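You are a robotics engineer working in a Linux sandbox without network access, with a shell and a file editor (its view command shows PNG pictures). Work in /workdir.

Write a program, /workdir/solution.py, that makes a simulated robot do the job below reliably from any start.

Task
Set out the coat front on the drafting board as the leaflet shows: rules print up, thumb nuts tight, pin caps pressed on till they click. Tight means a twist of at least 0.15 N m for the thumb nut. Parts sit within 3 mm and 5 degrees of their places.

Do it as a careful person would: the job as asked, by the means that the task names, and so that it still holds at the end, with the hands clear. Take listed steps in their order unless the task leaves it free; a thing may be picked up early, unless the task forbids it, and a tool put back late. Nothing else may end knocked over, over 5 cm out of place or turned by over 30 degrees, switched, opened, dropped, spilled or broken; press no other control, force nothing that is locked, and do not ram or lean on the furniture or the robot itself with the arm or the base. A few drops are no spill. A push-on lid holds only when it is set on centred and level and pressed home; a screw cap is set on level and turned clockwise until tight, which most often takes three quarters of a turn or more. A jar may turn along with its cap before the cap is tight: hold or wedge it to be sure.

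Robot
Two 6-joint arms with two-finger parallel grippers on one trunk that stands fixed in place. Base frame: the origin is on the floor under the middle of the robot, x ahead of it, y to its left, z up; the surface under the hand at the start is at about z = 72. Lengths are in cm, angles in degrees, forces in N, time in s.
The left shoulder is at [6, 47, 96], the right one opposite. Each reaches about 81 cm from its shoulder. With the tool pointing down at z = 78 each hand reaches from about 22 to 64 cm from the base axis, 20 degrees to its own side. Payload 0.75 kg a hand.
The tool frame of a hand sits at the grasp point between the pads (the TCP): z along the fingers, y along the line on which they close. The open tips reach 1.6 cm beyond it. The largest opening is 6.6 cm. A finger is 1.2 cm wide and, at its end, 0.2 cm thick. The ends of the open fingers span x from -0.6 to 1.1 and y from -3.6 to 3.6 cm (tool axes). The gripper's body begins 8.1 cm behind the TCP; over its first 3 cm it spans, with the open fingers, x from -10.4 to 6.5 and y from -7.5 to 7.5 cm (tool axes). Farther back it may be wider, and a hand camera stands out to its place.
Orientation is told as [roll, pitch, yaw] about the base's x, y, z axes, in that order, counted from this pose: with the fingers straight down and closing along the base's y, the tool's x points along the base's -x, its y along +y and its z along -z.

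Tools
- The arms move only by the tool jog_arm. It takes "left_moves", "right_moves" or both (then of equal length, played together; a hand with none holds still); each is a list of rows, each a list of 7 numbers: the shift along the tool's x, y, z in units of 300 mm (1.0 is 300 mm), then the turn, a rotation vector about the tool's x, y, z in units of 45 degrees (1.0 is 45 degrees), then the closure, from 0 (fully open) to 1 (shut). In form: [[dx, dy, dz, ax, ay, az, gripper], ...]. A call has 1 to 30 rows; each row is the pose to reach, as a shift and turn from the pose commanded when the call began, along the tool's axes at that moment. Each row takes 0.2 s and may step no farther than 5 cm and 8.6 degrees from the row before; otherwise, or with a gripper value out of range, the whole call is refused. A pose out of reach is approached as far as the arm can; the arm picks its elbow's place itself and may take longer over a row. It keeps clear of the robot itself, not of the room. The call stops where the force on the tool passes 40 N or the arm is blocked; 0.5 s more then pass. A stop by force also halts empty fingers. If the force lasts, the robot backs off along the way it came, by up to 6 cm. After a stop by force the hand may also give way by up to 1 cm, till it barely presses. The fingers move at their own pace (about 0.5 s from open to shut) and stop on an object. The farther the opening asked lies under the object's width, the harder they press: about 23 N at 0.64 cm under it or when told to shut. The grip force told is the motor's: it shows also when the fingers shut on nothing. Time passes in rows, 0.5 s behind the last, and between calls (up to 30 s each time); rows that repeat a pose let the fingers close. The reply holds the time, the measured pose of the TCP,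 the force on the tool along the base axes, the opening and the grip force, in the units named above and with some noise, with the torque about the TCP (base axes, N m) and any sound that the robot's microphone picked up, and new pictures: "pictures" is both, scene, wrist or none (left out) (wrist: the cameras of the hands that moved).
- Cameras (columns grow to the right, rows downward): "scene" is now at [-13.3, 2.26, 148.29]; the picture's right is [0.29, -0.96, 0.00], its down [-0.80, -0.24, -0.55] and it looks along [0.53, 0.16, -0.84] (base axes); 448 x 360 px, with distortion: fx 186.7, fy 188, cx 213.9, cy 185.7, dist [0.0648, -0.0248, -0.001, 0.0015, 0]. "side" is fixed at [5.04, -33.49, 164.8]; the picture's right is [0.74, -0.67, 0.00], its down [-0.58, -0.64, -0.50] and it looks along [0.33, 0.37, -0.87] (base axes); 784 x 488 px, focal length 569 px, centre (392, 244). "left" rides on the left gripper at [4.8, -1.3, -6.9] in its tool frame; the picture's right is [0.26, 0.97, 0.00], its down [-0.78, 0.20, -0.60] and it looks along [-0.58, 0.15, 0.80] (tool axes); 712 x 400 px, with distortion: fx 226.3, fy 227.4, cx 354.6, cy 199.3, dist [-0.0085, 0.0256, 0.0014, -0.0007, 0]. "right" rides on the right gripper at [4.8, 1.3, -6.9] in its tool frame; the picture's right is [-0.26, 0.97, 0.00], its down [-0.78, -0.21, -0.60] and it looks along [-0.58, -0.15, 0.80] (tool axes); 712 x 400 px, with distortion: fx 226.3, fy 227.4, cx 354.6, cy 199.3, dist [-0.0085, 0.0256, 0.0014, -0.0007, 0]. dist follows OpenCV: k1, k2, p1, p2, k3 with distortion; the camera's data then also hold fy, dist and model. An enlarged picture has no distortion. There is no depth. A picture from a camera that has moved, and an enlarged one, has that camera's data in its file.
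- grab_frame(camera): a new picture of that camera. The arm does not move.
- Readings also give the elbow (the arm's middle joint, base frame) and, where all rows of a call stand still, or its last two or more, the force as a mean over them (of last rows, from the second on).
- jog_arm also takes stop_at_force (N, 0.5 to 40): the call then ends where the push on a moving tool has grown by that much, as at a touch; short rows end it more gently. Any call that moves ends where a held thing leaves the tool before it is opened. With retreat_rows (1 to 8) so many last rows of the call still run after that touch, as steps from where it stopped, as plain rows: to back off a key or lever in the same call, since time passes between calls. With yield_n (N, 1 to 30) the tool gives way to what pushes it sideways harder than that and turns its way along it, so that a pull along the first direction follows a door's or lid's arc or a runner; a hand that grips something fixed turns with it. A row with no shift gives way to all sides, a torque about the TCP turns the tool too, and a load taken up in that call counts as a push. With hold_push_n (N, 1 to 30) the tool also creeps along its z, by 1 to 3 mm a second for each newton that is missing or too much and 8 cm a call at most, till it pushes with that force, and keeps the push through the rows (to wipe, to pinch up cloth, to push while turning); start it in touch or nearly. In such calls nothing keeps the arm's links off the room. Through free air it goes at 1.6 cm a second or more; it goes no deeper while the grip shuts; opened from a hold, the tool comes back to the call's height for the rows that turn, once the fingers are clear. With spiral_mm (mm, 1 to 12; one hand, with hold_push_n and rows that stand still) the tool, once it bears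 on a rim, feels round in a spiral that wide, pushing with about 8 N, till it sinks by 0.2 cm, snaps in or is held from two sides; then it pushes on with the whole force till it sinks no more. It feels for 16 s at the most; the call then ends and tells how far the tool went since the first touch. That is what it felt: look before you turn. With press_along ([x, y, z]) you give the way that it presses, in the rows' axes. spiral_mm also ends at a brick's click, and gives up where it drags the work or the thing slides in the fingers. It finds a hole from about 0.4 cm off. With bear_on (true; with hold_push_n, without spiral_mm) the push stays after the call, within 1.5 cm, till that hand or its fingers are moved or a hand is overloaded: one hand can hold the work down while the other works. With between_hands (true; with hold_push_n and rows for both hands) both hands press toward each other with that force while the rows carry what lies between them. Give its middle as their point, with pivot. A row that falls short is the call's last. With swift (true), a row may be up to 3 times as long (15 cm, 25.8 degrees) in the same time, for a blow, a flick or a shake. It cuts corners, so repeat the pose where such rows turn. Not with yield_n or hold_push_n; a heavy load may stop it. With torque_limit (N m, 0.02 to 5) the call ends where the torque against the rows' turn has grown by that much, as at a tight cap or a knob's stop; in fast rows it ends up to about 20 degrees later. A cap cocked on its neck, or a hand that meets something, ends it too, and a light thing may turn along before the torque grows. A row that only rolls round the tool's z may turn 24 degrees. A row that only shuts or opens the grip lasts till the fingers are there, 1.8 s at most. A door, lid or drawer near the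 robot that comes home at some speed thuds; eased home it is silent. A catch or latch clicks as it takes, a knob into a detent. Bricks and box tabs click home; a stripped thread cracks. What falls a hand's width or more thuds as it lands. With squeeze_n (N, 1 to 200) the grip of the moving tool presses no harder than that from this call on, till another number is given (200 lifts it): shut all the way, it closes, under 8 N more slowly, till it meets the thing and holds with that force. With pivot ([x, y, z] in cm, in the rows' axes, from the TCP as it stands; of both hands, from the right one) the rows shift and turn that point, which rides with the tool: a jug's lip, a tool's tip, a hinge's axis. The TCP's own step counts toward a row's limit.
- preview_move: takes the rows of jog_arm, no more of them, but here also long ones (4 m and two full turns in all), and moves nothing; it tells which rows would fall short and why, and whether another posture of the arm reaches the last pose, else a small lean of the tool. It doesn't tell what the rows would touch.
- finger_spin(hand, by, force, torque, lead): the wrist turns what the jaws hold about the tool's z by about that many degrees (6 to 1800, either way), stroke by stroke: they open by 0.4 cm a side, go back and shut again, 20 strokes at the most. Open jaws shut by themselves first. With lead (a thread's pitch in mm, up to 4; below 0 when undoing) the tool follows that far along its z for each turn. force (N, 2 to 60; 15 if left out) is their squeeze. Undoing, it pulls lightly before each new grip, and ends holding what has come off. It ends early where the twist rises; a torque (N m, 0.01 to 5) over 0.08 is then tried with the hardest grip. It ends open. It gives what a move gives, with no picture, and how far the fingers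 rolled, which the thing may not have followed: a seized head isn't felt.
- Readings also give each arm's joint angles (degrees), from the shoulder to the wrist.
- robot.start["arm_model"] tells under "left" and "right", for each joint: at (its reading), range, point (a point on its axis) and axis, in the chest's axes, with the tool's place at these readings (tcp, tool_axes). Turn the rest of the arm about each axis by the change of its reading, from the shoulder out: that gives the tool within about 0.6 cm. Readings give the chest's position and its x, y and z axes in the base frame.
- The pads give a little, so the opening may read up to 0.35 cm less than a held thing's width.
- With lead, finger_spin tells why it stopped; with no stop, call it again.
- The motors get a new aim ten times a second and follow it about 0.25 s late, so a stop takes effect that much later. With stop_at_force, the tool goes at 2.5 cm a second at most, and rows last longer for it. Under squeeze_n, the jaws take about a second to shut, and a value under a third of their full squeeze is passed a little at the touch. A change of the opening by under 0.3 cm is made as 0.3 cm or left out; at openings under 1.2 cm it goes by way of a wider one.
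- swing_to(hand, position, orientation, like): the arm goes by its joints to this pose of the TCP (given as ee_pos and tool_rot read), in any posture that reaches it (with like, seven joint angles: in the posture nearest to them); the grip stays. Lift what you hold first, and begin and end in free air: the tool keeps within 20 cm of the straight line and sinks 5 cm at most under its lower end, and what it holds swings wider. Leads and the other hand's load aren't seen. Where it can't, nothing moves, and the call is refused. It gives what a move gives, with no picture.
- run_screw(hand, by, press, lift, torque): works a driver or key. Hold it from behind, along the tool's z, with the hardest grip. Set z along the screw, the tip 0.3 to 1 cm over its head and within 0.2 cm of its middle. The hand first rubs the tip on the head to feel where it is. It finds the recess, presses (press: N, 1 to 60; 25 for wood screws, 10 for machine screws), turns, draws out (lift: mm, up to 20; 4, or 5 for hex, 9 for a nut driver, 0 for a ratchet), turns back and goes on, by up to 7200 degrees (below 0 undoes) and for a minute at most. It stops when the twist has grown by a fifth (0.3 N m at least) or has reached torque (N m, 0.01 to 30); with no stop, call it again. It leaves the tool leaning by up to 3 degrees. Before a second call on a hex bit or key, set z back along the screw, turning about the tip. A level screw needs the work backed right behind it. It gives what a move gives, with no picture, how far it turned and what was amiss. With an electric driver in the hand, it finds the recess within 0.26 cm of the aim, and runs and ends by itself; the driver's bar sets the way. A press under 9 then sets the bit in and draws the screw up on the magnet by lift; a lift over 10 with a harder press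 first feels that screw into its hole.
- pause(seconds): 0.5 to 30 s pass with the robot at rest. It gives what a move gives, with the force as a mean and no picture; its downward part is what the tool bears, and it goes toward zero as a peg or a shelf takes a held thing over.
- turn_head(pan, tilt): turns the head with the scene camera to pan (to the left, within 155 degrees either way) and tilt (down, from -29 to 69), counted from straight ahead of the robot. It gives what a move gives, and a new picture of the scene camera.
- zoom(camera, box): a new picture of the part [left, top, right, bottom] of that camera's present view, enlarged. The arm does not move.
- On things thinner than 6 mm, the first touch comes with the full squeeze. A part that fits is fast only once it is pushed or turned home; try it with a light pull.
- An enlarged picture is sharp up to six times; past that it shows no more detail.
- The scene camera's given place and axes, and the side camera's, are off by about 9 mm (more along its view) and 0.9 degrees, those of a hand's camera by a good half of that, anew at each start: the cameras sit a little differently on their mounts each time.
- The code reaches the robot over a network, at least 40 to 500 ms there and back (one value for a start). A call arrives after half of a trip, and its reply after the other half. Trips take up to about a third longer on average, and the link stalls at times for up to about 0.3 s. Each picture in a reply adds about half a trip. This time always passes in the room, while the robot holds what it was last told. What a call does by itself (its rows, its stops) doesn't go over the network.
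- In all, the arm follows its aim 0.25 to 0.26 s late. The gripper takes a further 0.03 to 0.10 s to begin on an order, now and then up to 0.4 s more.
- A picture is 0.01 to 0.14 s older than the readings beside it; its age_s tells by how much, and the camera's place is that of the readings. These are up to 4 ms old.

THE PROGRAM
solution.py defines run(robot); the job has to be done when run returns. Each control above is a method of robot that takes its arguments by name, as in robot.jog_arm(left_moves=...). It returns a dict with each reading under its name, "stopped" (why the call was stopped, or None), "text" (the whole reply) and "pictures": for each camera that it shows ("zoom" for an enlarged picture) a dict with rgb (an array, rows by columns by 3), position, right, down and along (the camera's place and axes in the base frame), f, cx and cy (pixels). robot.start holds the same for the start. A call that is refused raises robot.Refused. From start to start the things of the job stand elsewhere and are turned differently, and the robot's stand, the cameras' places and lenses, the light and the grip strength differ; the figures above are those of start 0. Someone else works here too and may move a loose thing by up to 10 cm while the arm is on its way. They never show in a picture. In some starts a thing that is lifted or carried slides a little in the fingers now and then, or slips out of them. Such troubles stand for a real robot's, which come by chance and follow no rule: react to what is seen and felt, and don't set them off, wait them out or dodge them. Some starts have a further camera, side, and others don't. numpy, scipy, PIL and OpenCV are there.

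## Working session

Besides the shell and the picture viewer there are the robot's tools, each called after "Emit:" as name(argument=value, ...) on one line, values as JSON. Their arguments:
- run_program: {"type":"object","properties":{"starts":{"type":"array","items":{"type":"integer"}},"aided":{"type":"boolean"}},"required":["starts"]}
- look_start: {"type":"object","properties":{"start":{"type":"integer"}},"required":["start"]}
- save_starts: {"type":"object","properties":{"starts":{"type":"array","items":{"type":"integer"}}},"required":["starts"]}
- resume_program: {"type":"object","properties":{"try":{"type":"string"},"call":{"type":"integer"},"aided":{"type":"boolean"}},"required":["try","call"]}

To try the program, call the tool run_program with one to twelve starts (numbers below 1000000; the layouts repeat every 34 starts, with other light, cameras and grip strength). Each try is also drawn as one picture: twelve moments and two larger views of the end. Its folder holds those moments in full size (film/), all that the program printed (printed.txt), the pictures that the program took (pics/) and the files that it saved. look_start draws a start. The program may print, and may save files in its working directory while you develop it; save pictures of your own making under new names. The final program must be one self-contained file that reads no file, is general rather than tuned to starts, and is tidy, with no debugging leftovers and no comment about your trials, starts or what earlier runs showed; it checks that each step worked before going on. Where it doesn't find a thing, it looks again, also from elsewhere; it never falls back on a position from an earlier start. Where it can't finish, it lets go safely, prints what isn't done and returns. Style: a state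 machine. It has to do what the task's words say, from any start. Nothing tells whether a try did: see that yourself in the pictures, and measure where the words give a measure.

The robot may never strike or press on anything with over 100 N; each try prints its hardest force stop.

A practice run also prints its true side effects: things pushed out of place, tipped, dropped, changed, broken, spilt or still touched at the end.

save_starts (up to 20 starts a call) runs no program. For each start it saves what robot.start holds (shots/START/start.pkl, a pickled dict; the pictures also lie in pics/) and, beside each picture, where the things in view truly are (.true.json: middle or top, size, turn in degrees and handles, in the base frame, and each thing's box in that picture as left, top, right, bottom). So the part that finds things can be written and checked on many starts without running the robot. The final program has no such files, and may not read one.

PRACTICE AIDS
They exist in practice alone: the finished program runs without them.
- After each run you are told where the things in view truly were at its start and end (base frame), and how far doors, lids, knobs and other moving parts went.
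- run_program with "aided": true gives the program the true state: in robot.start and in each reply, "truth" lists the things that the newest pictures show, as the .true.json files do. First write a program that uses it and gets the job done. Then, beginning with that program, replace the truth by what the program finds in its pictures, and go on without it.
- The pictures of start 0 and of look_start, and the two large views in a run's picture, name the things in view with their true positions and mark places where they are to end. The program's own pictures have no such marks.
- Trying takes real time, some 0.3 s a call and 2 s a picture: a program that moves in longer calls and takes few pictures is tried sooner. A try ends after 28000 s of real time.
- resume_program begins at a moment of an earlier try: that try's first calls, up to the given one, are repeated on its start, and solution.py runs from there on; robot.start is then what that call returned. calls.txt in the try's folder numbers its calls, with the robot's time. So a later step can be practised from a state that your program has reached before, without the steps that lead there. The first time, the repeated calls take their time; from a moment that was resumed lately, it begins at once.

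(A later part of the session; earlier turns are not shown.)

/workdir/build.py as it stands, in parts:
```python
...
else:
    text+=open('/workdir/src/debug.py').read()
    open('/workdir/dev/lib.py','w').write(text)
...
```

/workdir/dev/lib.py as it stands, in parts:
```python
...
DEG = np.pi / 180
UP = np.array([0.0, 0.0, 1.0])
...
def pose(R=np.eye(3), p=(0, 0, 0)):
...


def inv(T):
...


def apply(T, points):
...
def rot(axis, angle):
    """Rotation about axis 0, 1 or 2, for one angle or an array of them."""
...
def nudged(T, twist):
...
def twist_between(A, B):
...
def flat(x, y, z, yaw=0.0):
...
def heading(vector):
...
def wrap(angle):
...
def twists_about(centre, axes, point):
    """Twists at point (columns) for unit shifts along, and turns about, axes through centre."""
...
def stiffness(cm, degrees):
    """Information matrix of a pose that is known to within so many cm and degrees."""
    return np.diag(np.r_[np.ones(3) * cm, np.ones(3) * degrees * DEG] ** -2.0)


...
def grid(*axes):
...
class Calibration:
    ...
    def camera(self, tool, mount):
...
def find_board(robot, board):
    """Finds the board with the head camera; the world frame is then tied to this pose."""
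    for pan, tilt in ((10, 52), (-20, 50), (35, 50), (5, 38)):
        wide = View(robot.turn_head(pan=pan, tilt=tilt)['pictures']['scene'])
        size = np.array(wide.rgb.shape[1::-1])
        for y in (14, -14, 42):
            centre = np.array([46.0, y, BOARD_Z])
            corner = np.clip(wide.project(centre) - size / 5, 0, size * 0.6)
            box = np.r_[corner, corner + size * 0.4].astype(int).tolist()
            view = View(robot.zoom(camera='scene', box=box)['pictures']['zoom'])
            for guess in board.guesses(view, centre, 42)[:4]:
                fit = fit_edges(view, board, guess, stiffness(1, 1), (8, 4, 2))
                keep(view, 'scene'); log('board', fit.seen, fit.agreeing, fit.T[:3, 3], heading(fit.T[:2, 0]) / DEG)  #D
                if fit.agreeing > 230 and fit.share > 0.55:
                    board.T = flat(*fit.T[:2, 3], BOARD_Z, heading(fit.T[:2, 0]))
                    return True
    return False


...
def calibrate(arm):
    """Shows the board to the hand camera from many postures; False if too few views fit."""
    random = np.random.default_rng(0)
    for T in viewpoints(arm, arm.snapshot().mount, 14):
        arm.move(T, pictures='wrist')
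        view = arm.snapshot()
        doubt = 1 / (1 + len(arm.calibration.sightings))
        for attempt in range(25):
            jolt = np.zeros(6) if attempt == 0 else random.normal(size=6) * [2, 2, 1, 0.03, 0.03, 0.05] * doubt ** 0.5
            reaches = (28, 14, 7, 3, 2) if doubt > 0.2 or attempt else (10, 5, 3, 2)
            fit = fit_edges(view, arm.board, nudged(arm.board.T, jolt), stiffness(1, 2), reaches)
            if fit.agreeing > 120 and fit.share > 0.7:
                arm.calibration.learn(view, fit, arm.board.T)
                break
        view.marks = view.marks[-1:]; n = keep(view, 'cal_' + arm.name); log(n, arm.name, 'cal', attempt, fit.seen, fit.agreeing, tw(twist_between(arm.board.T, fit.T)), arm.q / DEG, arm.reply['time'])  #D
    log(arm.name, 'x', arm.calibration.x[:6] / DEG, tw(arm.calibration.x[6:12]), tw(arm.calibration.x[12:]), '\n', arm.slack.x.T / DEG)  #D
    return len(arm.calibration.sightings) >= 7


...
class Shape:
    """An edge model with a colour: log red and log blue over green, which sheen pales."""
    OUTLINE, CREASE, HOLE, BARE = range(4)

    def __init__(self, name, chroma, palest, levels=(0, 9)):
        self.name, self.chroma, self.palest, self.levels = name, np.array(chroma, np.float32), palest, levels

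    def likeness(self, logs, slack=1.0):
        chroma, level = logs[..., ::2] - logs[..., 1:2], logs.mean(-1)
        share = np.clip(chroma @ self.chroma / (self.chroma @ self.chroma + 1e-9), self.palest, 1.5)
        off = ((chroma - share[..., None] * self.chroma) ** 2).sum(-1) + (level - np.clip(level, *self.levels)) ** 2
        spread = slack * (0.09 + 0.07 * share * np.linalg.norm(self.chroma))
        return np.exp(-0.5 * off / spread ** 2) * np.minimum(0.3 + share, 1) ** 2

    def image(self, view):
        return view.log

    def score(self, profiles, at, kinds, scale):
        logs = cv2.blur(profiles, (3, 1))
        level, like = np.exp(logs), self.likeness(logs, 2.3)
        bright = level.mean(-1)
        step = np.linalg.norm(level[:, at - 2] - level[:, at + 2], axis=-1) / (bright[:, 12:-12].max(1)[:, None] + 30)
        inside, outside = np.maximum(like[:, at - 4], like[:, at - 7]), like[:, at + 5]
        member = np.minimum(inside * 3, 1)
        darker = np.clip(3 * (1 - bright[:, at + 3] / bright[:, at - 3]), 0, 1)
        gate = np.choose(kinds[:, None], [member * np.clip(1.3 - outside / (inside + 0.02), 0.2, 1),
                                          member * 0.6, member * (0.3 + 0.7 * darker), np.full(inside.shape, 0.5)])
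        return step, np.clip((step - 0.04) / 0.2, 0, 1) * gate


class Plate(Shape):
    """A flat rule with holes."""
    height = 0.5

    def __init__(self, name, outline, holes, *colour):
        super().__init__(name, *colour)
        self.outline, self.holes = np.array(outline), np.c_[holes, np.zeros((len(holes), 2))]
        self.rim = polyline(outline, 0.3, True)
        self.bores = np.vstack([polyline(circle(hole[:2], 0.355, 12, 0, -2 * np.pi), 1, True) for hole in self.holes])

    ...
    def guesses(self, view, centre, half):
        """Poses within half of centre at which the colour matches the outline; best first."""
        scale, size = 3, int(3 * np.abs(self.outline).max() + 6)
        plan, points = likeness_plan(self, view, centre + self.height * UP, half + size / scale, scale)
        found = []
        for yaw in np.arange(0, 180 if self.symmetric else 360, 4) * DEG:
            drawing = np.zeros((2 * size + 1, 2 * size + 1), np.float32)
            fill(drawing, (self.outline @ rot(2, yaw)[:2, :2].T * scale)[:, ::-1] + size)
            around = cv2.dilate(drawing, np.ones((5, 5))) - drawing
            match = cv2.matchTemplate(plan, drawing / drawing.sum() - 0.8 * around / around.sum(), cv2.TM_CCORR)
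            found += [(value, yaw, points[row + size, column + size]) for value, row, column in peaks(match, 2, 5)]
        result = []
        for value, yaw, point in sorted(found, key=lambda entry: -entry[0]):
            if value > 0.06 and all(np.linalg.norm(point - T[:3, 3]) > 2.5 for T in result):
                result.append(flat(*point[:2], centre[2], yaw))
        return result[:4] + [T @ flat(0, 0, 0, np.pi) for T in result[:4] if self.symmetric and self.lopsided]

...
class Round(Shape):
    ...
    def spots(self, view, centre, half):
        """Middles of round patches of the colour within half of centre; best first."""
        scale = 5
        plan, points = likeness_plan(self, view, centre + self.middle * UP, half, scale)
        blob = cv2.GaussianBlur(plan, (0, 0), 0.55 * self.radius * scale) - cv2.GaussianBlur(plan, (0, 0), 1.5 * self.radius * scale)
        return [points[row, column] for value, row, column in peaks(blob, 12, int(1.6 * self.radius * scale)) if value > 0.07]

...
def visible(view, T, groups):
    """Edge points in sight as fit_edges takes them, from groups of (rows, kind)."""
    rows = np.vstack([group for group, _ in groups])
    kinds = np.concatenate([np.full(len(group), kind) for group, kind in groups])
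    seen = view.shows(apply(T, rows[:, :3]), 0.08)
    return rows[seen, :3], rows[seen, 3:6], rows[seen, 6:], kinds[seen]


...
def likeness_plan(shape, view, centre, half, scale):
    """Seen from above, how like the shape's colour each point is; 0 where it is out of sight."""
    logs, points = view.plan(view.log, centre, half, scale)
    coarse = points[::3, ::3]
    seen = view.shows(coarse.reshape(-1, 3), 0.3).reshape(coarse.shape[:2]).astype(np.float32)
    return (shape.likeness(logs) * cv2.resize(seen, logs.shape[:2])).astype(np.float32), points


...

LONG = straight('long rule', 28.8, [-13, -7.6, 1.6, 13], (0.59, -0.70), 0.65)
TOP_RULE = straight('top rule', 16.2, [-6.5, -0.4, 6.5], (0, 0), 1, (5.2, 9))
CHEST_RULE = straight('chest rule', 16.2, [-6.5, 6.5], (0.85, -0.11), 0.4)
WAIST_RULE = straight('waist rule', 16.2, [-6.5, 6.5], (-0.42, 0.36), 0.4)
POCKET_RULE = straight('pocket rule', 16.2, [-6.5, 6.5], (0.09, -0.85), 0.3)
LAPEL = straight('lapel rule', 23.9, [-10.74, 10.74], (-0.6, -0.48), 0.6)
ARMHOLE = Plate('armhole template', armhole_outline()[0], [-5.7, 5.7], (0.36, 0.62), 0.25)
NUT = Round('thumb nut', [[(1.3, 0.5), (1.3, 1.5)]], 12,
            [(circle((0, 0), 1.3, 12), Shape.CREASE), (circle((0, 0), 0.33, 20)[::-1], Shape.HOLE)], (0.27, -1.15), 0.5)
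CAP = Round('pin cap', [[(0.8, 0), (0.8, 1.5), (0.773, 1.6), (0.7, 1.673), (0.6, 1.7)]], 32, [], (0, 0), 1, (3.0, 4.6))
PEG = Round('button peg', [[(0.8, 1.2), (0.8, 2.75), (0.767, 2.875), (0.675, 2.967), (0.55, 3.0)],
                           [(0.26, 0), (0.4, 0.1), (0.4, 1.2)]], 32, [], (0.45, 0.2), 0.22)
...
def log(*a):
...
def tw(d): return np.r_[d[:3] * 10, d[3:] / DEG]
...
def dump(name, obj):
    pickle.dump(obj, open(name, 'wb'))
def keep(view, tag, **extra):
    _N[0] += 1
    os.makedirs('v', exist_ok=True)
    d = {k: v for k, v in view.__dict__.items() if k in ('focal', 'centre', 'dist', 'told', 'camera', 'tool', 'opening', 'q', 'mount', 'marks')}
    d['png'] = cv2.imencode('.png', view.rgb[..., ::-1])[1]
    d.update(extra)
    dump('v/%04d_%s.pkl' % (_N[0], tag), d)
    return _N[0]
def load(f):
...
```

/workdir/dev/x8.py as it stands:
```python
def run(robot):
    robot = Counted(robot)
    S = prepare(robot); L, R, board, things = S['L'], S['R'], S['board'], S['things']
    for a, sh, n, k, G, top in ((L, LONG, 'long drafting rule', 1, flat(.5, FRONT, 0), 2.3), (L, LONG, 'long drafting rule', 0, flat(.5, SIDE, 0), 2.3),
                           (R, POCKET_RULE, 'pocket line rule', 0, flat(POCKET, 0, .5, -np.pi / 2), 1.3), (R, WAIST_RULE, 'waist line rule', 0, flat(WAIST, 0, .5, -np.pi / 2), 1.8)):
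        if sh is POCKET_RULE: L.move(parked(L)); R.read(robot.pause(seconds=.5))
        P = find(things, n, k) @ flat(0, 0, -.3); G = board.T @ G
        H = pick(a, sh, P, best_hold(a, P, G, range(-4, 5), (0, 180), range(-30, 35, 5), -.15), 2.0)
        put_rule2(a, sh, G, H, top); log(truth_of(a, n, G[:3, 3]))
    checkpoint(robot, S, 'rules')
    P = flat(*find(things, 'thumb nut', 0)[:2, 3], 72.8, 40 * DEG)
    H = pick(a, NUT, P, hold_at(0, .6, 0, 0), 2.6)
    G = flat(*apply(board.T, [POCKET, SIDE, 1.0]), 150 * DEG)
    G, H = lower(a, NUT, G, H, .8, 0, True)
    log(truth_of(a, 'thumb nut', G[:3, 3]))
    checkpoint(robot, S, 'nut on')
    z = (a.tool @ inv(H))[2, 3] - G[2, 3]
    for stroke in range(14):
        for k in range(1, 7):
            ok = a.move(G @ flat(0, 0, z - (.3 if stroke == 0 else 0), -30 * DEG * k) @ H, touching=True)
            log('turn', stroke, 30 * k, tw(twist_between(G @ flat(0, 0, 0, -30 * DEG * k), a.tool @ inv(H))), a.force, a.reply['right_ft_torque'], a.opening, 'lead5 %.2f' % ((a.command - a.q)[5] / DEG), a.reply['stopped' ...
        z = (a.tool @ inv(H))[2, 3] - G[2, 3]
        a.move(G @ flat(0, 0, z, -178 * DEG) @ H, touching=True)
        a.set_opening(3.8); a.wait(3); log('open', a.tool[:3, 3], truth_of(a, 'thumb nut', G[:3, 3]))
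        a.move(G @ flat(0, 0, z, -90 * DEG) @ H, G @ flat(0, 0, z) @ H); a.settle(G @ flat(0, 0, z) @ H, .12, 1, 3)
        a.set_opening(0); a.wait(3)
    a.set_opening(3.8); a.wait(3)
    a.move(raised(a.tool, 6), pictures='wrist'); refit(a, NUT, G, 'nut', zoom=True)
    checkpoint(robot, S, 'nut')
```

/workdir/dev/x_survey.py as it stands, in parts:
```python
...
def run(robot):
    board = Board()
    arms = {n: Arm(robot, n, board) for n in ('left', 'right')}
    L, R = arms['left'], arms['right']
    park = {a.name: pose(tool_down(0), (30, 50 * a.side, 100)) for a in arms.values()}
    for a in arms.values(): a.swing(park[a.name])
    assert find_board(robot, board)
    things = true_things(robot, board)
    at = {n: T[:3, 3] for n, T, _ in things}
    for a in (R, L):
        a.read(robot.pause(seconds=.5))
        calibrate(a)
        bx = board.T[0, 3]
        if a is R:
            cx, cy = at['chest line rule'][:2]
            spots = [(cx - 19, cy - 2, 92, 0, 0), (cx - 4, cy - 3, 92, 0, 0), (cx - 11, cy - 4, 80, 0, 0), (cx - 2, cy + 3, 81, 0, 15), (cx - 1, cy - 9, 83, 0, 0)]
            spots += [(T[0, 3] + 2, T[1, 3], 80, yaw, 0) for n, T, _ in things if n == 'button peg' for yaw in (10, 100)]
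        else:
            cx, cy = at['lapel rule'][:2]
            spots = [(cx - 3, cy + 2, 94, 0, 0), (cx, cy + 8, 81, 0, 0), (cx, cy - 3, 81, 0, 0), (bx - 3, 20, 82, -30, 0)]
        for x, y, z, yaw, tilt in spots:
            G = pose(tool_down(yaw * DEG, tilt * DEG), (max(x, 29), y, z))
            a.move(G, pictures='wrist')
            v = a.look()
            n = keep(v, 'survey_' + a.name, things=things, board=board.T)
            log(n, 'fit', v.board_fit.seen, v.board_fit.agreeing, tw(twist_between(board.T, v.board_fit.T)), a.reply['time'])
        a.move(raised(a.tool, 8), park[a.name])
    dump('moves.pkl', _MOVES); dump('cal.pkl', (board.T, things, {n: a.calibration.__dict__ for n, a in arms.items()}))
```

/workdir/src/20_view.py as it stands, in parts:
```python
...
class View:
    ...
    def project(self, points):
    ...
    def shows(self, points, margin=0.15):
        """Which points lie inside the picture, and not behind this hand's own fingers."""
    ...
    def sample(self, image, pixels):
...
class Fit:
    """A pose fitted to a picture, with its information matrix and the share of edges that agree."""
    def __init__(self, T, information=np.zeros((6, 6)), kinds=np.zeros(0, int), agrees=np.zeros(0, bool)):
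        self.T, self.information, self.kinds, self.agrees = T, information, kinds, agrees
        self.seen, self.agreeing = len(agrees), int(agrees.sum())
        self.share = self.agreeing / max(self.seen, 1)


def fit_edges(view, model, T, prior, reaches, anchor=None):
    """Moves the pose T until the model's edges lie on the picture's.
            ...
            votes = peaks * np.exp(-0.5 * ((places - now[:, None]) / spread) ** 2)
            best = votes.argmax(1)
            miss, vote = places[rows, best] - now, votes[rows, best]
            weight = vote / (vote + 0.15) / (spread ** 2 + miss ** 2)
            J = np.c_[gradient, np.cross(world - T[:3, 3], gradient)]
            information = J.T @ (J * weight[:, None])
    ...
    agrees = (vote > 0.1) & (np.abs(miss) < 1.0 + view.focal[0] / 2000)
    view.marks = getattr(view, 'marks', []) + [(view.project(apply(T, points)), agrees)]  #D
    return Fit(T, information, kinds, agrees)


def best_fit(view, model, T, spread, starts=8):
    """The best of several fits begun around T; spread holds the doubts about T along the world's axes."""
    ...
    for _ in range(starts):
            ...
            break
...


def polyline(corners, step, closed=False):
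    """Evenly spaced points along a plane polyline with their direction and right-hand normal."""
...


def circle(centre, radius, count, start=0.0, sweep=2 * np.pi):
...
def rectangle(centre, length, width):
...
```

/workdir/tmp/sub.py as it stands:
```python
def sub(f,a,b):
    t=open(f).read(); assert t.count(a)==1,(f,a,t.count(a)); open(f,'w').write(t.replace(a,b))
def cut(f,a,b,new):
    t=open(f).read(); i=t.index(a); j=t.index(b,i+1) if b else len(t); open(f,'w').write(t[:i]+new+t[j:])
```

View /workdir/tmp/m1.png

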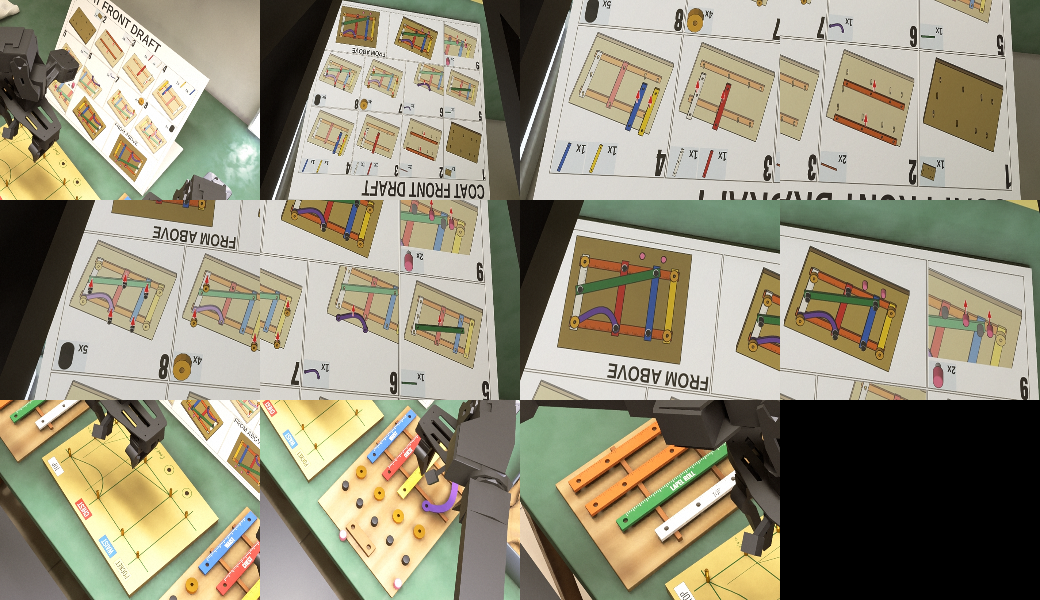

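```bash
cd /workdir; cat > src/50_parts.py <<'E'


# ----------------------------------------------------------------------------
# What the parts look like. A part's frame: middle of its underside, z up
# ----------------------------------------------------------------------------

class Shape:
    """An edge model with a colour: log red and log blue over green, which sheen pales."""
    OUTLINE, CREASE, HOLE, BARE = range(4)

    def __init__(self, name, chroma, palest, levels=(0, 9)):
        self.name, self.chroma, self.palest, self.levels = name, np.array(chroma, np.float32), palest, levels

    def likeness(self, logs, slack=1.0):
        chroma, level = logs[..., ::2] - logs[..., 1:2], logs.mean(-1)
        share = np.clip(chroma @ self.chroma / (self.chroma @ self.chroma + 1e-9), self.palest, 1.5)
        off = ((chroma - share[..., None] * self.chroma) ** 2).sum(-1) + (level - np.clip(level, *self.levels)) ** 2
        spread = slack * (0.09 + 0.07 * share * np.linalg.norm(self.chroma))
        return np.exp(-0.5 * off / spread ** 2) * np.minimum(0.3 + share, 1) ** 2

    def tint(self, view, points):
        """How like the colour the picture is at those of the points that it shows."""
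        points = points[view.shows(points)]
        if not len(points):
            return 0.0
        return float(self.likeness(view.sample(view.log, view.project(points)[None]), 1.7).mean())

    def image(self, view):
        return view.log

    def score(self, profiles, at, kinds, scale):
        logs = cv2.blur(profiles, (3, 1))
        level, like = np.exp(logs), self.likeness(logs, 2.3)
        bright = level.mean(-1)
        step = np.linalg.norm(level[:, at - 2] - level[:, at + 2], axis=-1) / (bright[:, 12:-12].max(1)[:, None] + 30)
        inside, outside = np.maximum(like[:, at - 4], like[:, at - 7]), like[:, at + 5]
        member = np.minimum(inside * 3, 1)
        darker = np.clip(3 * (1 - bright[:, at + 3] / bright[:, at - 3]), 0, 1)
        gate = np.choose(kinds[:, None], [member * np.clip(1.3 - outside / (inside + 0.02), 0.2, 1),
                                          member * 0.6, member * (0.3 + 0.7 * darker), np.full(inside.shape, 0.5)])
        return step, np.clip((step - 0.04) / 0.2, 0, 1) * gate

    def fit(self, view, T, prior, reaches, anchor=None):
        fit = fit_edges(view, self, T, prior, reaches, anchor)
        fit.merit = self.merit(view, fit) if fit.seen else 0.0
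        return fit

    def best_fit(self, view, T, prior, starts=8, reaches=(6, 3, 2)):
        """The best of several fits begun around T, as far off as the prior allows."""
        random = np.random.default_rng(0)
        best = self.fit(view, T, prior, reaches)
        for jolt in random.multivariate_normal(np.zeros(6), np.linalg.inv(prior), starts):
            if best.merit < 0.9:
                best = max(best, self.fit(view, nudged(T, jolt), prior, reaches, T), key=lambda fit: fit.merit)
        return best

    def middle_of(self, T):
        return apply(T, self.middle)


class Plate(Shape):
    """A flat rule with holes."""
    height = 0.5

    def __init__(self, name, outline, spine, width, holes, *colour):
        super().__init__(name, *colour)
        self.outline, self.spine, self.width = outline, np.array(spine), width
        self.holes = np.c_[holes, np.zeros((len(holes), 2))]
        self.rim = polyline(outline, 0.3, True)
        self.bores = np.vstack([polyline(circle(hole[:2], 0.355, 12, 0, -2 * np.pi), 1, True) for hole in self.holes])
        self.radius = np.linalg.norm(outline, axis=1).max()
        cells = grid(np.arange(-15, 15, 0.13), np.arange(-5, 2, 0.13), [self.height])
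        depth = np.array([cv2.pointPolygonTest(np.float32(outline), (x, y), True) for x, y, _ in cells])
        self.surface, self.inner = cells[depth > 0], cells[depth > 0.25][::11]
        self.middle = self.surface.mean(0) - UP * self.height / 2
        self.hull = self.rim[::4, :3]
        self.straight = len(outline) == 4
        self.reversible = self.straight and abs(sum(holes)) < 0.1

    def edges(self, view, T):
        top, bottom = (view.project(apply(T, self.rim[:, :3] + z * UP)) for z in (self.height, 0))
        facing = ((apply(inv(T), view.camera[:3, 3]) - self.rim[:, :3]) * self.rim[:, 6:]).sum(1) > 0
        run = view.project(apply(T, self.rim[:, :3] + 0.01 * self.rim[:, 3:6])) - bottom
        depth = np.abs(((top - bottom) * run[:, ::-1]) @ [1, -1]) / (np.linalg.norm(run, axis=1) + 1e-9)
        deep = facing & (depth > 3)
        groups = [(self.rim[~facing], 1, self.OUTLINE), (self.rim[facing & ~deep], 0.5, self.OUTLINE),
                  (self.rim[deep], 0, self.OUTLINE), (self.rim[deep], 1, self.CREASE), (self.bores, 1, self.HOLE)]
        return visible(view, T, [(rows + np.r_[0, 0, share * self.height, np.zeros(6)], kind) for rows, share, kind in groups])

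    def merit(self, view, fit):
        """From 0 to 1: how well outline, holes and colour bear the fit out."""
        outline, holes = (fit.agrees[fit.kinds == kind] for kind in (self.OUTLINE, self.HOLE))
        fit.in_sight = len(outline) / len(self.rim)
        fit.parts = outline.sum() / (len(outline) + 2), holes.sum() / (len(holes) + 1), self.tint(view, apply(fit.T, self.inner))  #D
        return (outline.sum() / (len(outline) + 2) * min(1.0, 0.4 + 0.85 * holes.sum() / (len(holes) + 1))
                * min(1.0, 0.3 + self.tint(view, apply(fit.T, self.inner))))

    def paint(self, mask, view, T):
        for z in (0, self.height):
            fill(mask, view.project(apply(T, self.rim[:, :3] + z * UP)))

    def guesses(self, view, centre, half):
        """Poses within half of centre at which the colour matches the outline; best first."""
        scale, size = 3, int(3 * self.radius + 6)
        plan, points = likeness_plan(self, view, centre + self.height * UP, half + size / scale, scale)
        found = []
        for yaw in np.arange(0, 180 if self.straight else 360, 4) * DEG if (plan > 0.3).sum() > 30 else ():
            drawing = np.zeros((2 * size + 1, 2 * size + 1), np.float32)
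            fill(drawing, (self.outline @ rot(2, yaw)[:2, :2].T * scale)[:, ::-1] + size)
            around = cv2.dilate(drawing, np.ones((5, 5))) - drawing
            match = cv2.matchTemplate(plan, drawing / drawing.sum() - 0.8 * around / around.sum(), cv2.TM_CCORR)
            found += [(value, yaw, points[row + size, column + size]) for value, row, column in peaks(match, 2, 5)]
        result = []
        for value, yaw, point in sorted(found, key=lambda entry: -entry[0]):
            if value > 0.06 and len(result) < 4 and all(np.linalg.norm(point - T[:3, 3]) > 2.5 for T in result):
                result.append(flat(*point[:2], centre[2], yaw))
        return result

    def detect(self, view, centre, half):
        """Fits of the part within half of centre, which is at the height of what it lies on."""
        fits = []
        for guess in self.guesses(view, centre, half):
            fit = self.fit(view, guess, doubts(1.5, 0.8, 3, 8), (10, 5, 3, 2))
            if self.straight and fit.merit > 0.12:
                fit = self.slid(view, fit)
            fits.append(fit)
        return fits

    def slid(self, view, fit):
        """The best fit of a straight rule that is slid along itself, or turned end for end."""
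        steps = np.arange(-6, 6.1, 0.15)
        ring = np.c_[circle((0, 0), 0.6, 8), np.full(8, self.height)]
        end = np.abs(self.outline[0, 0])
        marks = [(hole + self.height * UP, hole + ring) for hole in self.holes]
        marks += [([side * (end + 0.45), 0, self.height], [[side * (end - 0.3), 0, self.height]]) for side in (-1, 1)]
        for T in [fit.T] + [fit.T @ flat(0, 0, 0, np.pi)] * (not self.reversible):
            contrast = np.zeros(len(steps))
            for bare, coloured in marks:
                points = apply(T, np.vstack([bare, coloured]) + steps[:, None, None] * [1, 0, 0])
                like = self.likeness(logs := view.sample(view.log, view.project(points)), 1.7)
                apart = np.minimum(np.abs(logs[:, 1:] - logs[:, :1]).max(2), 0.4)
                contrast += (like[:, 1:] * apart).mean(1) * view.shows(points[:, 0])
            for step in steps[np.argmax(contrast)], 0:
                fit = max(fit, self.fit(view, T @ flat(step, 0, 0), doubts(0.5, 0.8, 3, 3), (6, 3, 2)), key=lambda f: f.merit)
        return fit


class Round(Shape):
    """A turned part: a coloured body and what sticks out below it, each given by its profile of (radius, z)."""

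    def __init__(self, name, profiles, sides, top, bottom, *colour):
        super().__init__(name, *colour)
        self.sides = sides
        self.pieces = [np.vstack([np.c_[circle((0, 0), r, sides), np.full(sides, z)] for r, z in profile]) for profile in profiles]
        self.radius, self.base, self.height = self.pieces[0][:, 0].max(), profiles[0][0][1], profiles[0][-1][1]
        self.width, self.middle, self.holes = 2 * self.radius, UP * (self.base + self.height) / 2, np.zeros((1, 3))
        self.faces = [[(polyline(circle((0, 0), abs(r), sides)[::int(np.sign(r))], 0.14, True) + np.r_[z * UP, np.zeros(6)],
                        self.CREASE if r > 0 else self.HOLE) for r in radii] for radii, z in ((top, self.height), (bottom, 0))]
        cells = grid(*[np.arange(-1.3, 1.31, 0.13)] * 2, np.linspace(0, self.height, 21))
        bounds = np.array([point for profile in profiles[::-1] for point in profile]).T
        self.surface = cells[np.hypot(*cells.T[:2]) <= np.interp(cells[:, 2], bounds[1], bounds[0])]
        self.inner = self.middle + grid(*[[-0.45, 0, 0.45]] * 2, [-0.2, 0.2]) * self.radius
        self.hull = np.vstack(self.pieces)[::sides // 4]

    def hulls(self, view, T):
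        for piece in self.pieces:
            pixels = view.project(apply(T, piece)).astype(np.float32)
            order = cv2.convexHull(pixels, returnPoints=False).ravel()
            yield piece[order], pixels[order]

    def edges(self, view, T):
        hulls, groups = list(self.hulls(view, T)), []
        eye = apply(inv(T), view.camera[:3, 3])[2]
        in_front = 0 if eye > self.base else len(hulls) - 1

        def depth_in(hull, rows):
            return np.array([cv2.pointPolygonTest(hull[1], tuple(u), True) for u in view.project(apply(T, rows[:, :3]))])

        for k, (corners, _) in enumerate(hulls):
            steps = np.roll(corners, -1, 0) - corners
            ends = np.cumsum(np.linalg.norm(steps, axis=1))
            marks = np.arange(0.07, ends[-1], 0.14)
            at = np.searchsorted(ends, marks)
            along = steps[at] / np.linalg.norm(steps[at], axis=1, keepdims=True)
            points = corners[at] + steps[at] - along * (ends[at] - marks)[:, None]
            rows = np.c_[points, along, points - corners.mean(0)]
            if k != in_front:
                rows = rows[depth_in(hulls[in_front], rows) < -1.5]
            groups.append((rows, self.BARE if k else self.OUTLINE))
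        if not -1 < eye < self.height + 1:
            groups += [(rows[depth_in(hulls[0], rows) > 3], kind) for rows, kind in self.faces[int(eye < 0)]]
        return visible(view, T, groups)

    def merit(self, view, fit):
        """From 0 to 1: how well outline, other edges and colour bear the fit out."""
        outline, others = fit.agrees[fit.kinds == self.OUTLINE], fit.agrees[fit.kinds != self.OUTLINE]
        fit.in_sight = view.shows(apply(fit.T, self.hull)).mean()
        fit.parts = outline.sum() / (len(outline) + 2), (others.sum() + 3) / (len(others) + 4), self.tint(view, apply(fit.T, self.inner))  #D
        return (outline.sum() / (len(outline) + 2) * min(1.0, 0.6 + 0.5 * (others.sum() + 3) / (len(others) + 4))
                * min(1.0, 0.3 + self.tint(view, apply(fit.T, self.inner))))

    def paint(self, mask, view, T):
        for _, pixels in self.hulls(view, T):
            fill(mask, pixels)

    def spots(self, view, centre, half):
        """Middles of round patches of the colour within half of centre; best first."""
        scale = 5
        plan, points = likeness_plan(self, view, centre + self.middle, half, scale)
        blob = cv2.GaussianBlur(plan, (0, 0), 0.55 * self.radius * scale) - cv2.GaussianBlur(plan, (0, 0), 1.5 * self.radius * scale)
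        return [points[row, column] for value, row, column in peaks(blob, 12, int(1.6 * self.radius * scale)) if value > 0.07]

    def attitudes(self, view, middle, reaches, spread=0.8):
        """Fits of the part around a middle: upright, upside down and lying in every direction."""
        turns = [np.eye(3), rot(0, np.pi)] + [rot(2, yaw) @ rot(1, np.pi / 2) for yaw in np.arange(12) * 30 * DEG]
        for k, R in enumerate(turns):
            T = pose(R, middle - R @ self.middle)
            lever = twists_about(T[:3, 3], np.eye(3), middle)
            yield self.fit(view, T, lever.T @ doubts(spread, spread, 2 if k < 2 else 10, 15) @ lever, reaches)

    def detect(self, view, centre, half):
        """Fits of the part within half of centre, which is at the height of what it lies on."""
        fits = []
        for spot in self.spots(view, centre, half):
            tried = []
            for fit in self.attitudes(view, spot, (5, 3, 2)):
                tried.append(fit)
                if not 0.25 < tried[0].merit < 0.8:
                    break
            fits.append(max(tried, key=lambda fit: fit.merit + 0.05 * fit.T[2, 2]))
        return fits


def doubts(level, height, tilt, yaw):
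    """Information matrix of a pose that is known to within so many cm and degrees."""
    return np.diag(np.array([level, level, height, tilt * DEG, tilt * DEG, yaw * DEG]) ** -2.0)


def visible(view, T, groups):
    """Edge points in sight as fit_edges takes them, from groups of (rows, kind)."""
    rows = np.vstack([group for group, _ in groups])
    kinds = np.concatenate([np.full(len(group), kind) for group, kind in groups])
    seen = view.shows(apply(T, rows[:, :3]), 0.08)
    return rows[seen, :3], rows[seen, 3:6], rows[seen, 6:], kinds[seen]


def fill(mask, pixels):
    cv2.fillPoly(mask, [np.round(np.clip(pixels, -3000, 3000) * 16).astype(np.int32)], 1, shift=4)


def peaks(image, count, apart):
    image = image.copy()
    for _ in range(count):
        row, column = np.unravel_index(image.argmax(), image.shape)
        yield image[row, column], row, column
        cv2.circle(image, (int(column), int(row)), apart, -1, -1)


def likeness_plan(shape, view, centre, half, scale):
    """Seen from above, how like the shape's colour each point is; 0 where it is out of sight."""
    logs, points = view.plan(view.log, centre, half, scale)
    coarse = points[::3, ::3]
    seen = view.shows(coarse.reshape(-1, 3), 0.3).reshape(coarse.shape[:2]).astype(np.float32)
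    return (shape.likeness(logs) * cv2.resize(seen, logs.shape[:2])).astype(np.float32), points


def armhole(*colour):
    t = np.linspace(0, 1, 60)[:, None]
    spine = (1 - t) ** 3 * [-5.7, 0] + 3 * t * (1 - t) * ((1 - t) * [-2.17, -6.9] + t * [2.73, -1.15]) + t ** 3 * [5.7, 0]
    mask = np.zeros((700, 1600), np.uint8)
    for centre, radius in [(point, 0.7) for point in spine] + [(spine[0], 1.05), (spine[-1], 1.05)]:
        cv2.circle(mask, tuple(np.round((centre + [8, 5]) * 100).astype(int).tolist()), round(radius * 100), 1, -1)
    contour = cv2.findContours(mask, cv2.RETR_EXTERNAL, cv2.CHAIN_APPROX_NONE)[0][0]
    outline = cv2.approxPolyDP(contour, 1.6, True)[::-1, 0] / 100 - [8, 5]
    return Plate('armhole template', outline, spine[10:51:4], 1.4, [-5.7, 5.7], *colour)


def rule(name, length, holes, *colour):
    spine = [(x, 0) for x in np.linspace(-0.36, 0.36, 12) * length]
    return Plate(name, rectangle((0, 0), length, 2.0), spine, 2.0, holes, *colour)


LONG = rule('long rule', 28.8, [-13, -7.6, 1.6, 13], (0.59, -0.70), 0.65)
TOP_RULE = rule('top rule', 16.2, [-6.5, -0.4, 6.5], (0, 0), 1, (5.2, 9))
CHEST_RULE = rule('chest rule', 16.2, [-6.5, 6.5], (0.85, -0.11), 0.4)
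WAIST_RULE = rule('waist rule', 16.2, [-6.5, 6.5], (-0.42, 0.36), 0.4)
POCKET_RULE = rule('pocket rule', 16.2, [-6.5, 6.5], (0.09, -0.85), 0.3)
LAPEL = rule('lapel rule', 23.9, [-10.74, 10.74], (-0.6, -0.48), 0.6)
ARMHOLE = armhole((0.36, 0.62), 0.25)
NUT = Round('thumb nut', [[(1.3, 0.5), (1.3, 1.5)], [(0.6, 0), (0.6, 0.5)]], 12, [1.3, -0.33], [-0.33], (0.27, -1.15), 0.5)
CAP = Round('pin cap', [[(0.8, 0), (0.8, 1.5), (0.773, 1.6), (0.7, 1.673), (0.6, 1.7)]], 32, [], [-0.33], (0, 0), 1, (3.0, 4.6))
PEG = Round('button peg', [[(0.8, 1.2), (0.8, 2.75), (0.767, 2.875), (0.675, 2.967), (0.55, 3.0)],
                           [(0.26, 0), (0.4, 0.1), (0.4, 1.2)]], 32, [], [], (0.45, 0.2), 0.22)
E
python3 - <<'E'
import sys; sys.path[:0]=['/workdir/tmp']
from sub import *
f='/workdir/src/20_view.py'
cut(f,"def best_fit(","def polyline(","")
sub(f,"""        self.share = self.agreeing / max(self.seen, 1)
""","""        self.share = self.agreeing / max(self.seen, 1)
        self.merit = self.in_sight = 0.0
""")
sub(f,"""    view.marks = getattr(view, 'marks', []) + [(view.project(apply(T, points)), agrees)]  #D
    return Fit(T, information, kinds, agrees)""","""    fit = Fit(T, information, kinds, agrees)
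    fit.marks = (view.project(apply(T, points)), agrees)  #D
    return fit""")
sub('/workdir/src/45_setup.py',"view.marks = view.marks[-1:]; n = keep(view, 'cal_' + arm.name); log(n, arm.name, 'cal', attempt, fit.seen, fit.agreeing, tw(twist_between(arm.board.T, fit.T)), arm.q / DEG, arm.reply['time'])  #D","if attempt: log(keep(view, 'cal_' + arm.name, fit), arm.name, 'cal', attempt, fit.seen, fit.agreeing)  #D")
sub('/workdir/src/45_setup.py',"keep(view, 'scene'); log('board'","log('board'")
sub('/workdir/src/debug.py',"def keep(view, tag, **extra):\n","def keep(view, tag, *fits, **extra):\n    view.marks = [f.marks for f in fits + (getattr(view, 'board_fit', None),) if hasattr(f, 'marks')]\n")
E
python3 build.py; cat > tmp/d1.py <<'E'
import sys,glob,os
os.environ['OFFLINE']='1'
sys.path[:0]=['dev','tmp']
from lib import *
SH={'long drafting rule':LONG,'top line rule':TOP_RULE,'chest line rule':CHEST_RULE,'waist line rule':WAIST_RULE,'pocket line rule':POCKET_RULE,'lapel rule':LAPEL,'armhole template':ARMHOLE,'thumb nut':NUT,'pin cap':CAP,'button peg':PEG}
R=[];tt={}
for f in sorted(glob.glob('runs/013_start*/v/*survey*')):
    v=load(f)
    if v.camera[2,3]<95 and 'all' not in sys.argv: continue
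    c=np.array([v.camera[0,3]+8,v.camera[1,3],0])
    for n,sh in SH.items():
        t=time.time()
        fits=sh.detect(v,c+UP*(73.6 if isinstance(sh,Plate) else 72.8),18); tt[n]=tt.get(n,0)+time.time()-t
        tr=[(T,tilt) for m,T,tilt in v.things if m==n]
        for x in fits:
            if x.merit<.1: continue
            m=apply(x.T,(sh.hull.max(0)+sh.hull.min(0))/2*[1,1,0]+[0,0,sh.height/2])
            d,T,tilt=min([(np.linalg.norm(T[:2,3]-m[:2]),T,tilt) for T,tilt in tr]+[(99,np.eye(4),0)],key=lambda e:e[0])
            R.append((n,f[9:].replace('/v/',' ')[:13],d,x.merit,x.in_sight,x.parts,m,wrap(heading(x.T[:2,0])-heading(T[:2,0]))/DEG,np.arccos(np.clip(x.T[2,2],-1,1))/DEG,tilt))
pickle.dump(R,open('tmp/R.pkl','wb')); print({k:round(t,1) for k,t in tt.items()})
for n in SH:
    r=[x for x in R if x[0]==n]
    print(n,'\n true ',' '.join('%.2f/%.1f'%(x[3],x[4]) for x in sorted(r,key=lambda x:x[3]) if x[2]<1.5)[:200],'\n false',' '.join('%.2f/%.1f(%d)'%(x[3],x[4],x[2]) for x in sorted(r,key=lambda x:-x[3]) if x[2]>=1.5)[:170])
E
time python3 tmp/d1.py
```

```text
1092 lines
{'long drafting rule': 4.5, 'top line rule': 2.6, 'chest line rule': 2.2, 'waist line rule': 1.9, 'pocket line rule': 2.7, 'lapel rule': 2.8, 'armhole template': 1.2, 'thumb nut': 11.3, 'pin cap': 1.2, 'button peg': 7.1}
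long drafting rule 
 true  0.11/0.8 0.86/0.8 0.91/0.9 0.95/0.9 0.95/0.9 0.95/0.9 0.96/0.9 0.96/0.9 0.97/0.8 0.97/0.9 0.97/0.9 0.98/0.8 0.98/0.9 0.99/0.9 0.99/0.9 
 false 0.31/0.6(57) 0.30/0.6(16) 0.30/0.7(60) 0.29/0.7(63) 0.29/0.7(59) 0.28/0.7(15) 0.28/0.9(65) 0.28/0.9(72) 0.28/0.9(73) 0.27/0.4(58) 0.27/0.7(59) 0.25/0.8(66) 0.25/0.8(72) 0
top line rule 
 true  0.96/0.9 0.96/0.9 0.96/0.9 0.98/0.8 0.98/0.8 0.98/0.8 0.98/0.8 0.98/0.8 0.98/0.8 0.98/0.8 0.98/0.8 0.98/0.9 0.98/0.9 0.98/0.9 0.98/0.9 0.98/0.9 
 false 0.85/0.6(6) 0.52/0.5(71) 0.33/0.8(74) 0.29/0.8(69) 0.28/0.8(73) 0.27/0.8(71) 0.26/0.9(51) 0.25/1.0(53) 0.24/0.9(73) 0.23/0.9(53) 0.22/1.0(53) 0.21/0.9(46) 0.21/1.0(52) 0.
chest line rule 
 true  0.49/1.0 0.76/1.0 0.87/1.0 0.91/1.0 0.92/1.0 0.92/1.0 0.92/1.0 0.92/1.0 0.94/1.0 0.94/1.0 0.94/0.9 0.94/1.0 0.94/1.0 0.95/1.0 0.95/1.0 0.96/1.0 0.96/1.0 0.96/1.0 0.97/1.0 0.97/1.0 0.98/1.0 0.98/1.0 0. 
 false 0.83/0.3(36) 0.79/0.3(36) 0.64/0.7(6) 0.62/1.0(1) 0.59/1.0(1) 0.53/0.6(6) 0.43/1.0(2) 0.43/1.0(2) 0.42/1.0(2) 0.31/0.8(3) 0.30/0.6(8) 0.29/0.5(8) 0.29/0.6(7) 0.29/0.7(7) 
waist line rule 
 true  0.26/0.6 0.31/0.8 0.48/0.8 0.52/0.8 0.59/0.9 0.59/1.0 0.71/0.8 0.79/0.9 0.83/0.8 0.84/0.8 0.84/1.0 0.87/0.7 0.88/0.7 0.90/0.7 0.90/0.7 0.90/0.7 0.91/0.8 0.92/1.0 0.92/1.0 0.92/0.3 0.92/1.0 0.92/0.9 0. 
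 false 0.81/0.6(5) 0.35/0.2(40) 0.24/0.4(11) 0.22/0.9(7) 0.19/0.4(9) 0.19/0.5(9) 0.18/0.5(2) 0.18/0.6(2) 0.18/0.6(6) 0.15/0.5(8) 0.14/0.5(8) 0.14/0.6(34) 0.13/0.5(7) 0.11/0.5(8)
pocket line rule 
 true  0.21/1.0 0.26/1.0 0.58/1.0 0.73/1.0 0.78/1.0 0.79/1.0 0.82/1.0 0.96/1.0 0.98/1.0 0.98/1.0 0.98/1.0 0.98/1.0 0.98/1.0 0.98/1.0 0.98/1.0 0.98/1.0 0.98/1.0 0.98/1.0 0.98/1.0 0.98/1.0 0.98/1.0 0.98/1.0 0. 
 false 0.47/0.7(45) 0.46/0.4(44) 0.34/1.0(5) 0.33/0.9(11) 0.33/1.0(73) 0.32/0.7(49) 0.30/1.0(25) 0.30/1.0(5) 0.29/0.3(49) 0.27/1.0(75) 0.27/0.5(50) 0.27/0.7(9) 0.26/1.0(6) 0.25/
lapel rule 
 true  0.98/0.9 0.98/0.9 0.99/0.8 0.99/0.9 0.99/0.9 0.99/0.9 0.99/0.9 0.99/0.9 0.99/0.9 
 false 0.96/0.4(11) 0.94/0.5(11) 0.41/0.5(11) 0.37/1.0(10) 0.37/1.0(10) 0.34/1.0(11) 0.32/1.0(9) 0.32/1.0(12) 0.30/1.0(10) 0.30/1.0(10) 0.30/1.0(10) 0.29/1.0(11) 0.29/1.0(11) 0.
armhole template 
 true  0.94/1.0 0.96/1.0 0.97/1.0 0.98/1.0 0.98/1.0 0.98/1.0 0.98/1.0 0.98/1.0 0.98/0.9 0.98/1.0 0.98/1.0 0.98/1.0 0.98/1.0 0.98/1.0 0.98/1.0 0.98/1.0 
 false 0.48/0.7(5) 0.48/0.7(5) 0.48/0.6(5) 0.42/0.6(4) 0.40/0.6(5) 0.38/0.7(5) 0.37/0.8(5) 0.36/0.7(5) 0.33/0.8(4) 0.31/0.7(5) 0.24/0.9(4) 0.23/0.8(4) 0.21/0.8(4) 0.17/0.9(4) 0.
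thumb nut 
 true  0.13/1.0 0.15/1.0 0.15/1.0 0.18/1.0 0.19/1.0 0.20/0.9 0.21/0.9 0.43/0.6 0.44/0.9 0.53/0.8 0.68/0.9 0.72/0.9 0.76/0.9 0.84/0.9 0.87/0.9 0.91/1.0 0.91/1.0 0.92/0.9 0.93/0.9 0.93/1.0 0.95/1.0 0.95/1.0 0. 
 false 0.74/1.0(12) 0.70/1.0(5) 0.65/1.0(11) 0.62/1.0(17) 0.61/1.0(11) 0.59/1.0(5) 0.59/1.0(12) 0.59/1.0(18) 0.58/1.0(11) 0.57/1.0(18) 0.57/1.0(5) 0.55/1.0(11) 0.55/1.0(5) 0.54/
pin cap 
 true  0.74/1.0 0.94/1.0 0.94/1.0 0.94/1.0 0.94/1.0 0.94/1.0 0.94/1.0 0.94/1.0 
 false 0.94/1.0(4) 0.94/1.0(9) 0.94/1.0(3) 0.94/1.0(14) 0.94/1.0(9) 0.94/1.0(14) 0.94/1.0(5) 0.94/1.0(9) 0.94/1.0(9) 0.94/1.0(4) 0.94/1.0(9) 0.94/1.0(14) 0.94/1.0(14) 0.94/1.0(9
button peg 
 true  0.34/0.8 0.38/1.0 0.49/1.0 0.59/1.0 0.61/1.0 0.62/1.0 0.62/1.0 0.62/1.0 0.66/1.0 0.66/1.0 0.71/1.0 0.73/0.9 0.74/1.0 0.75/1.0 0.78/1.0 0.86/1.0 0.90/1.0 
 false 0.55/1.0(20) 0.53/1.0(23) 0.52/1.0(24) 0.50/1.0(18) 0.50/1.0(46) 0.50/1.0(20) 0.50/1.0(23) 0.48/1.0(11) 0.48/1.0(22) 0.48/1.0(23) 0.48/1.0(21) 0.47/1.0(20) 0.47/1.0(16) 0
real	0m38.950s
user	0m38.062s
sys	0m0.179s
```

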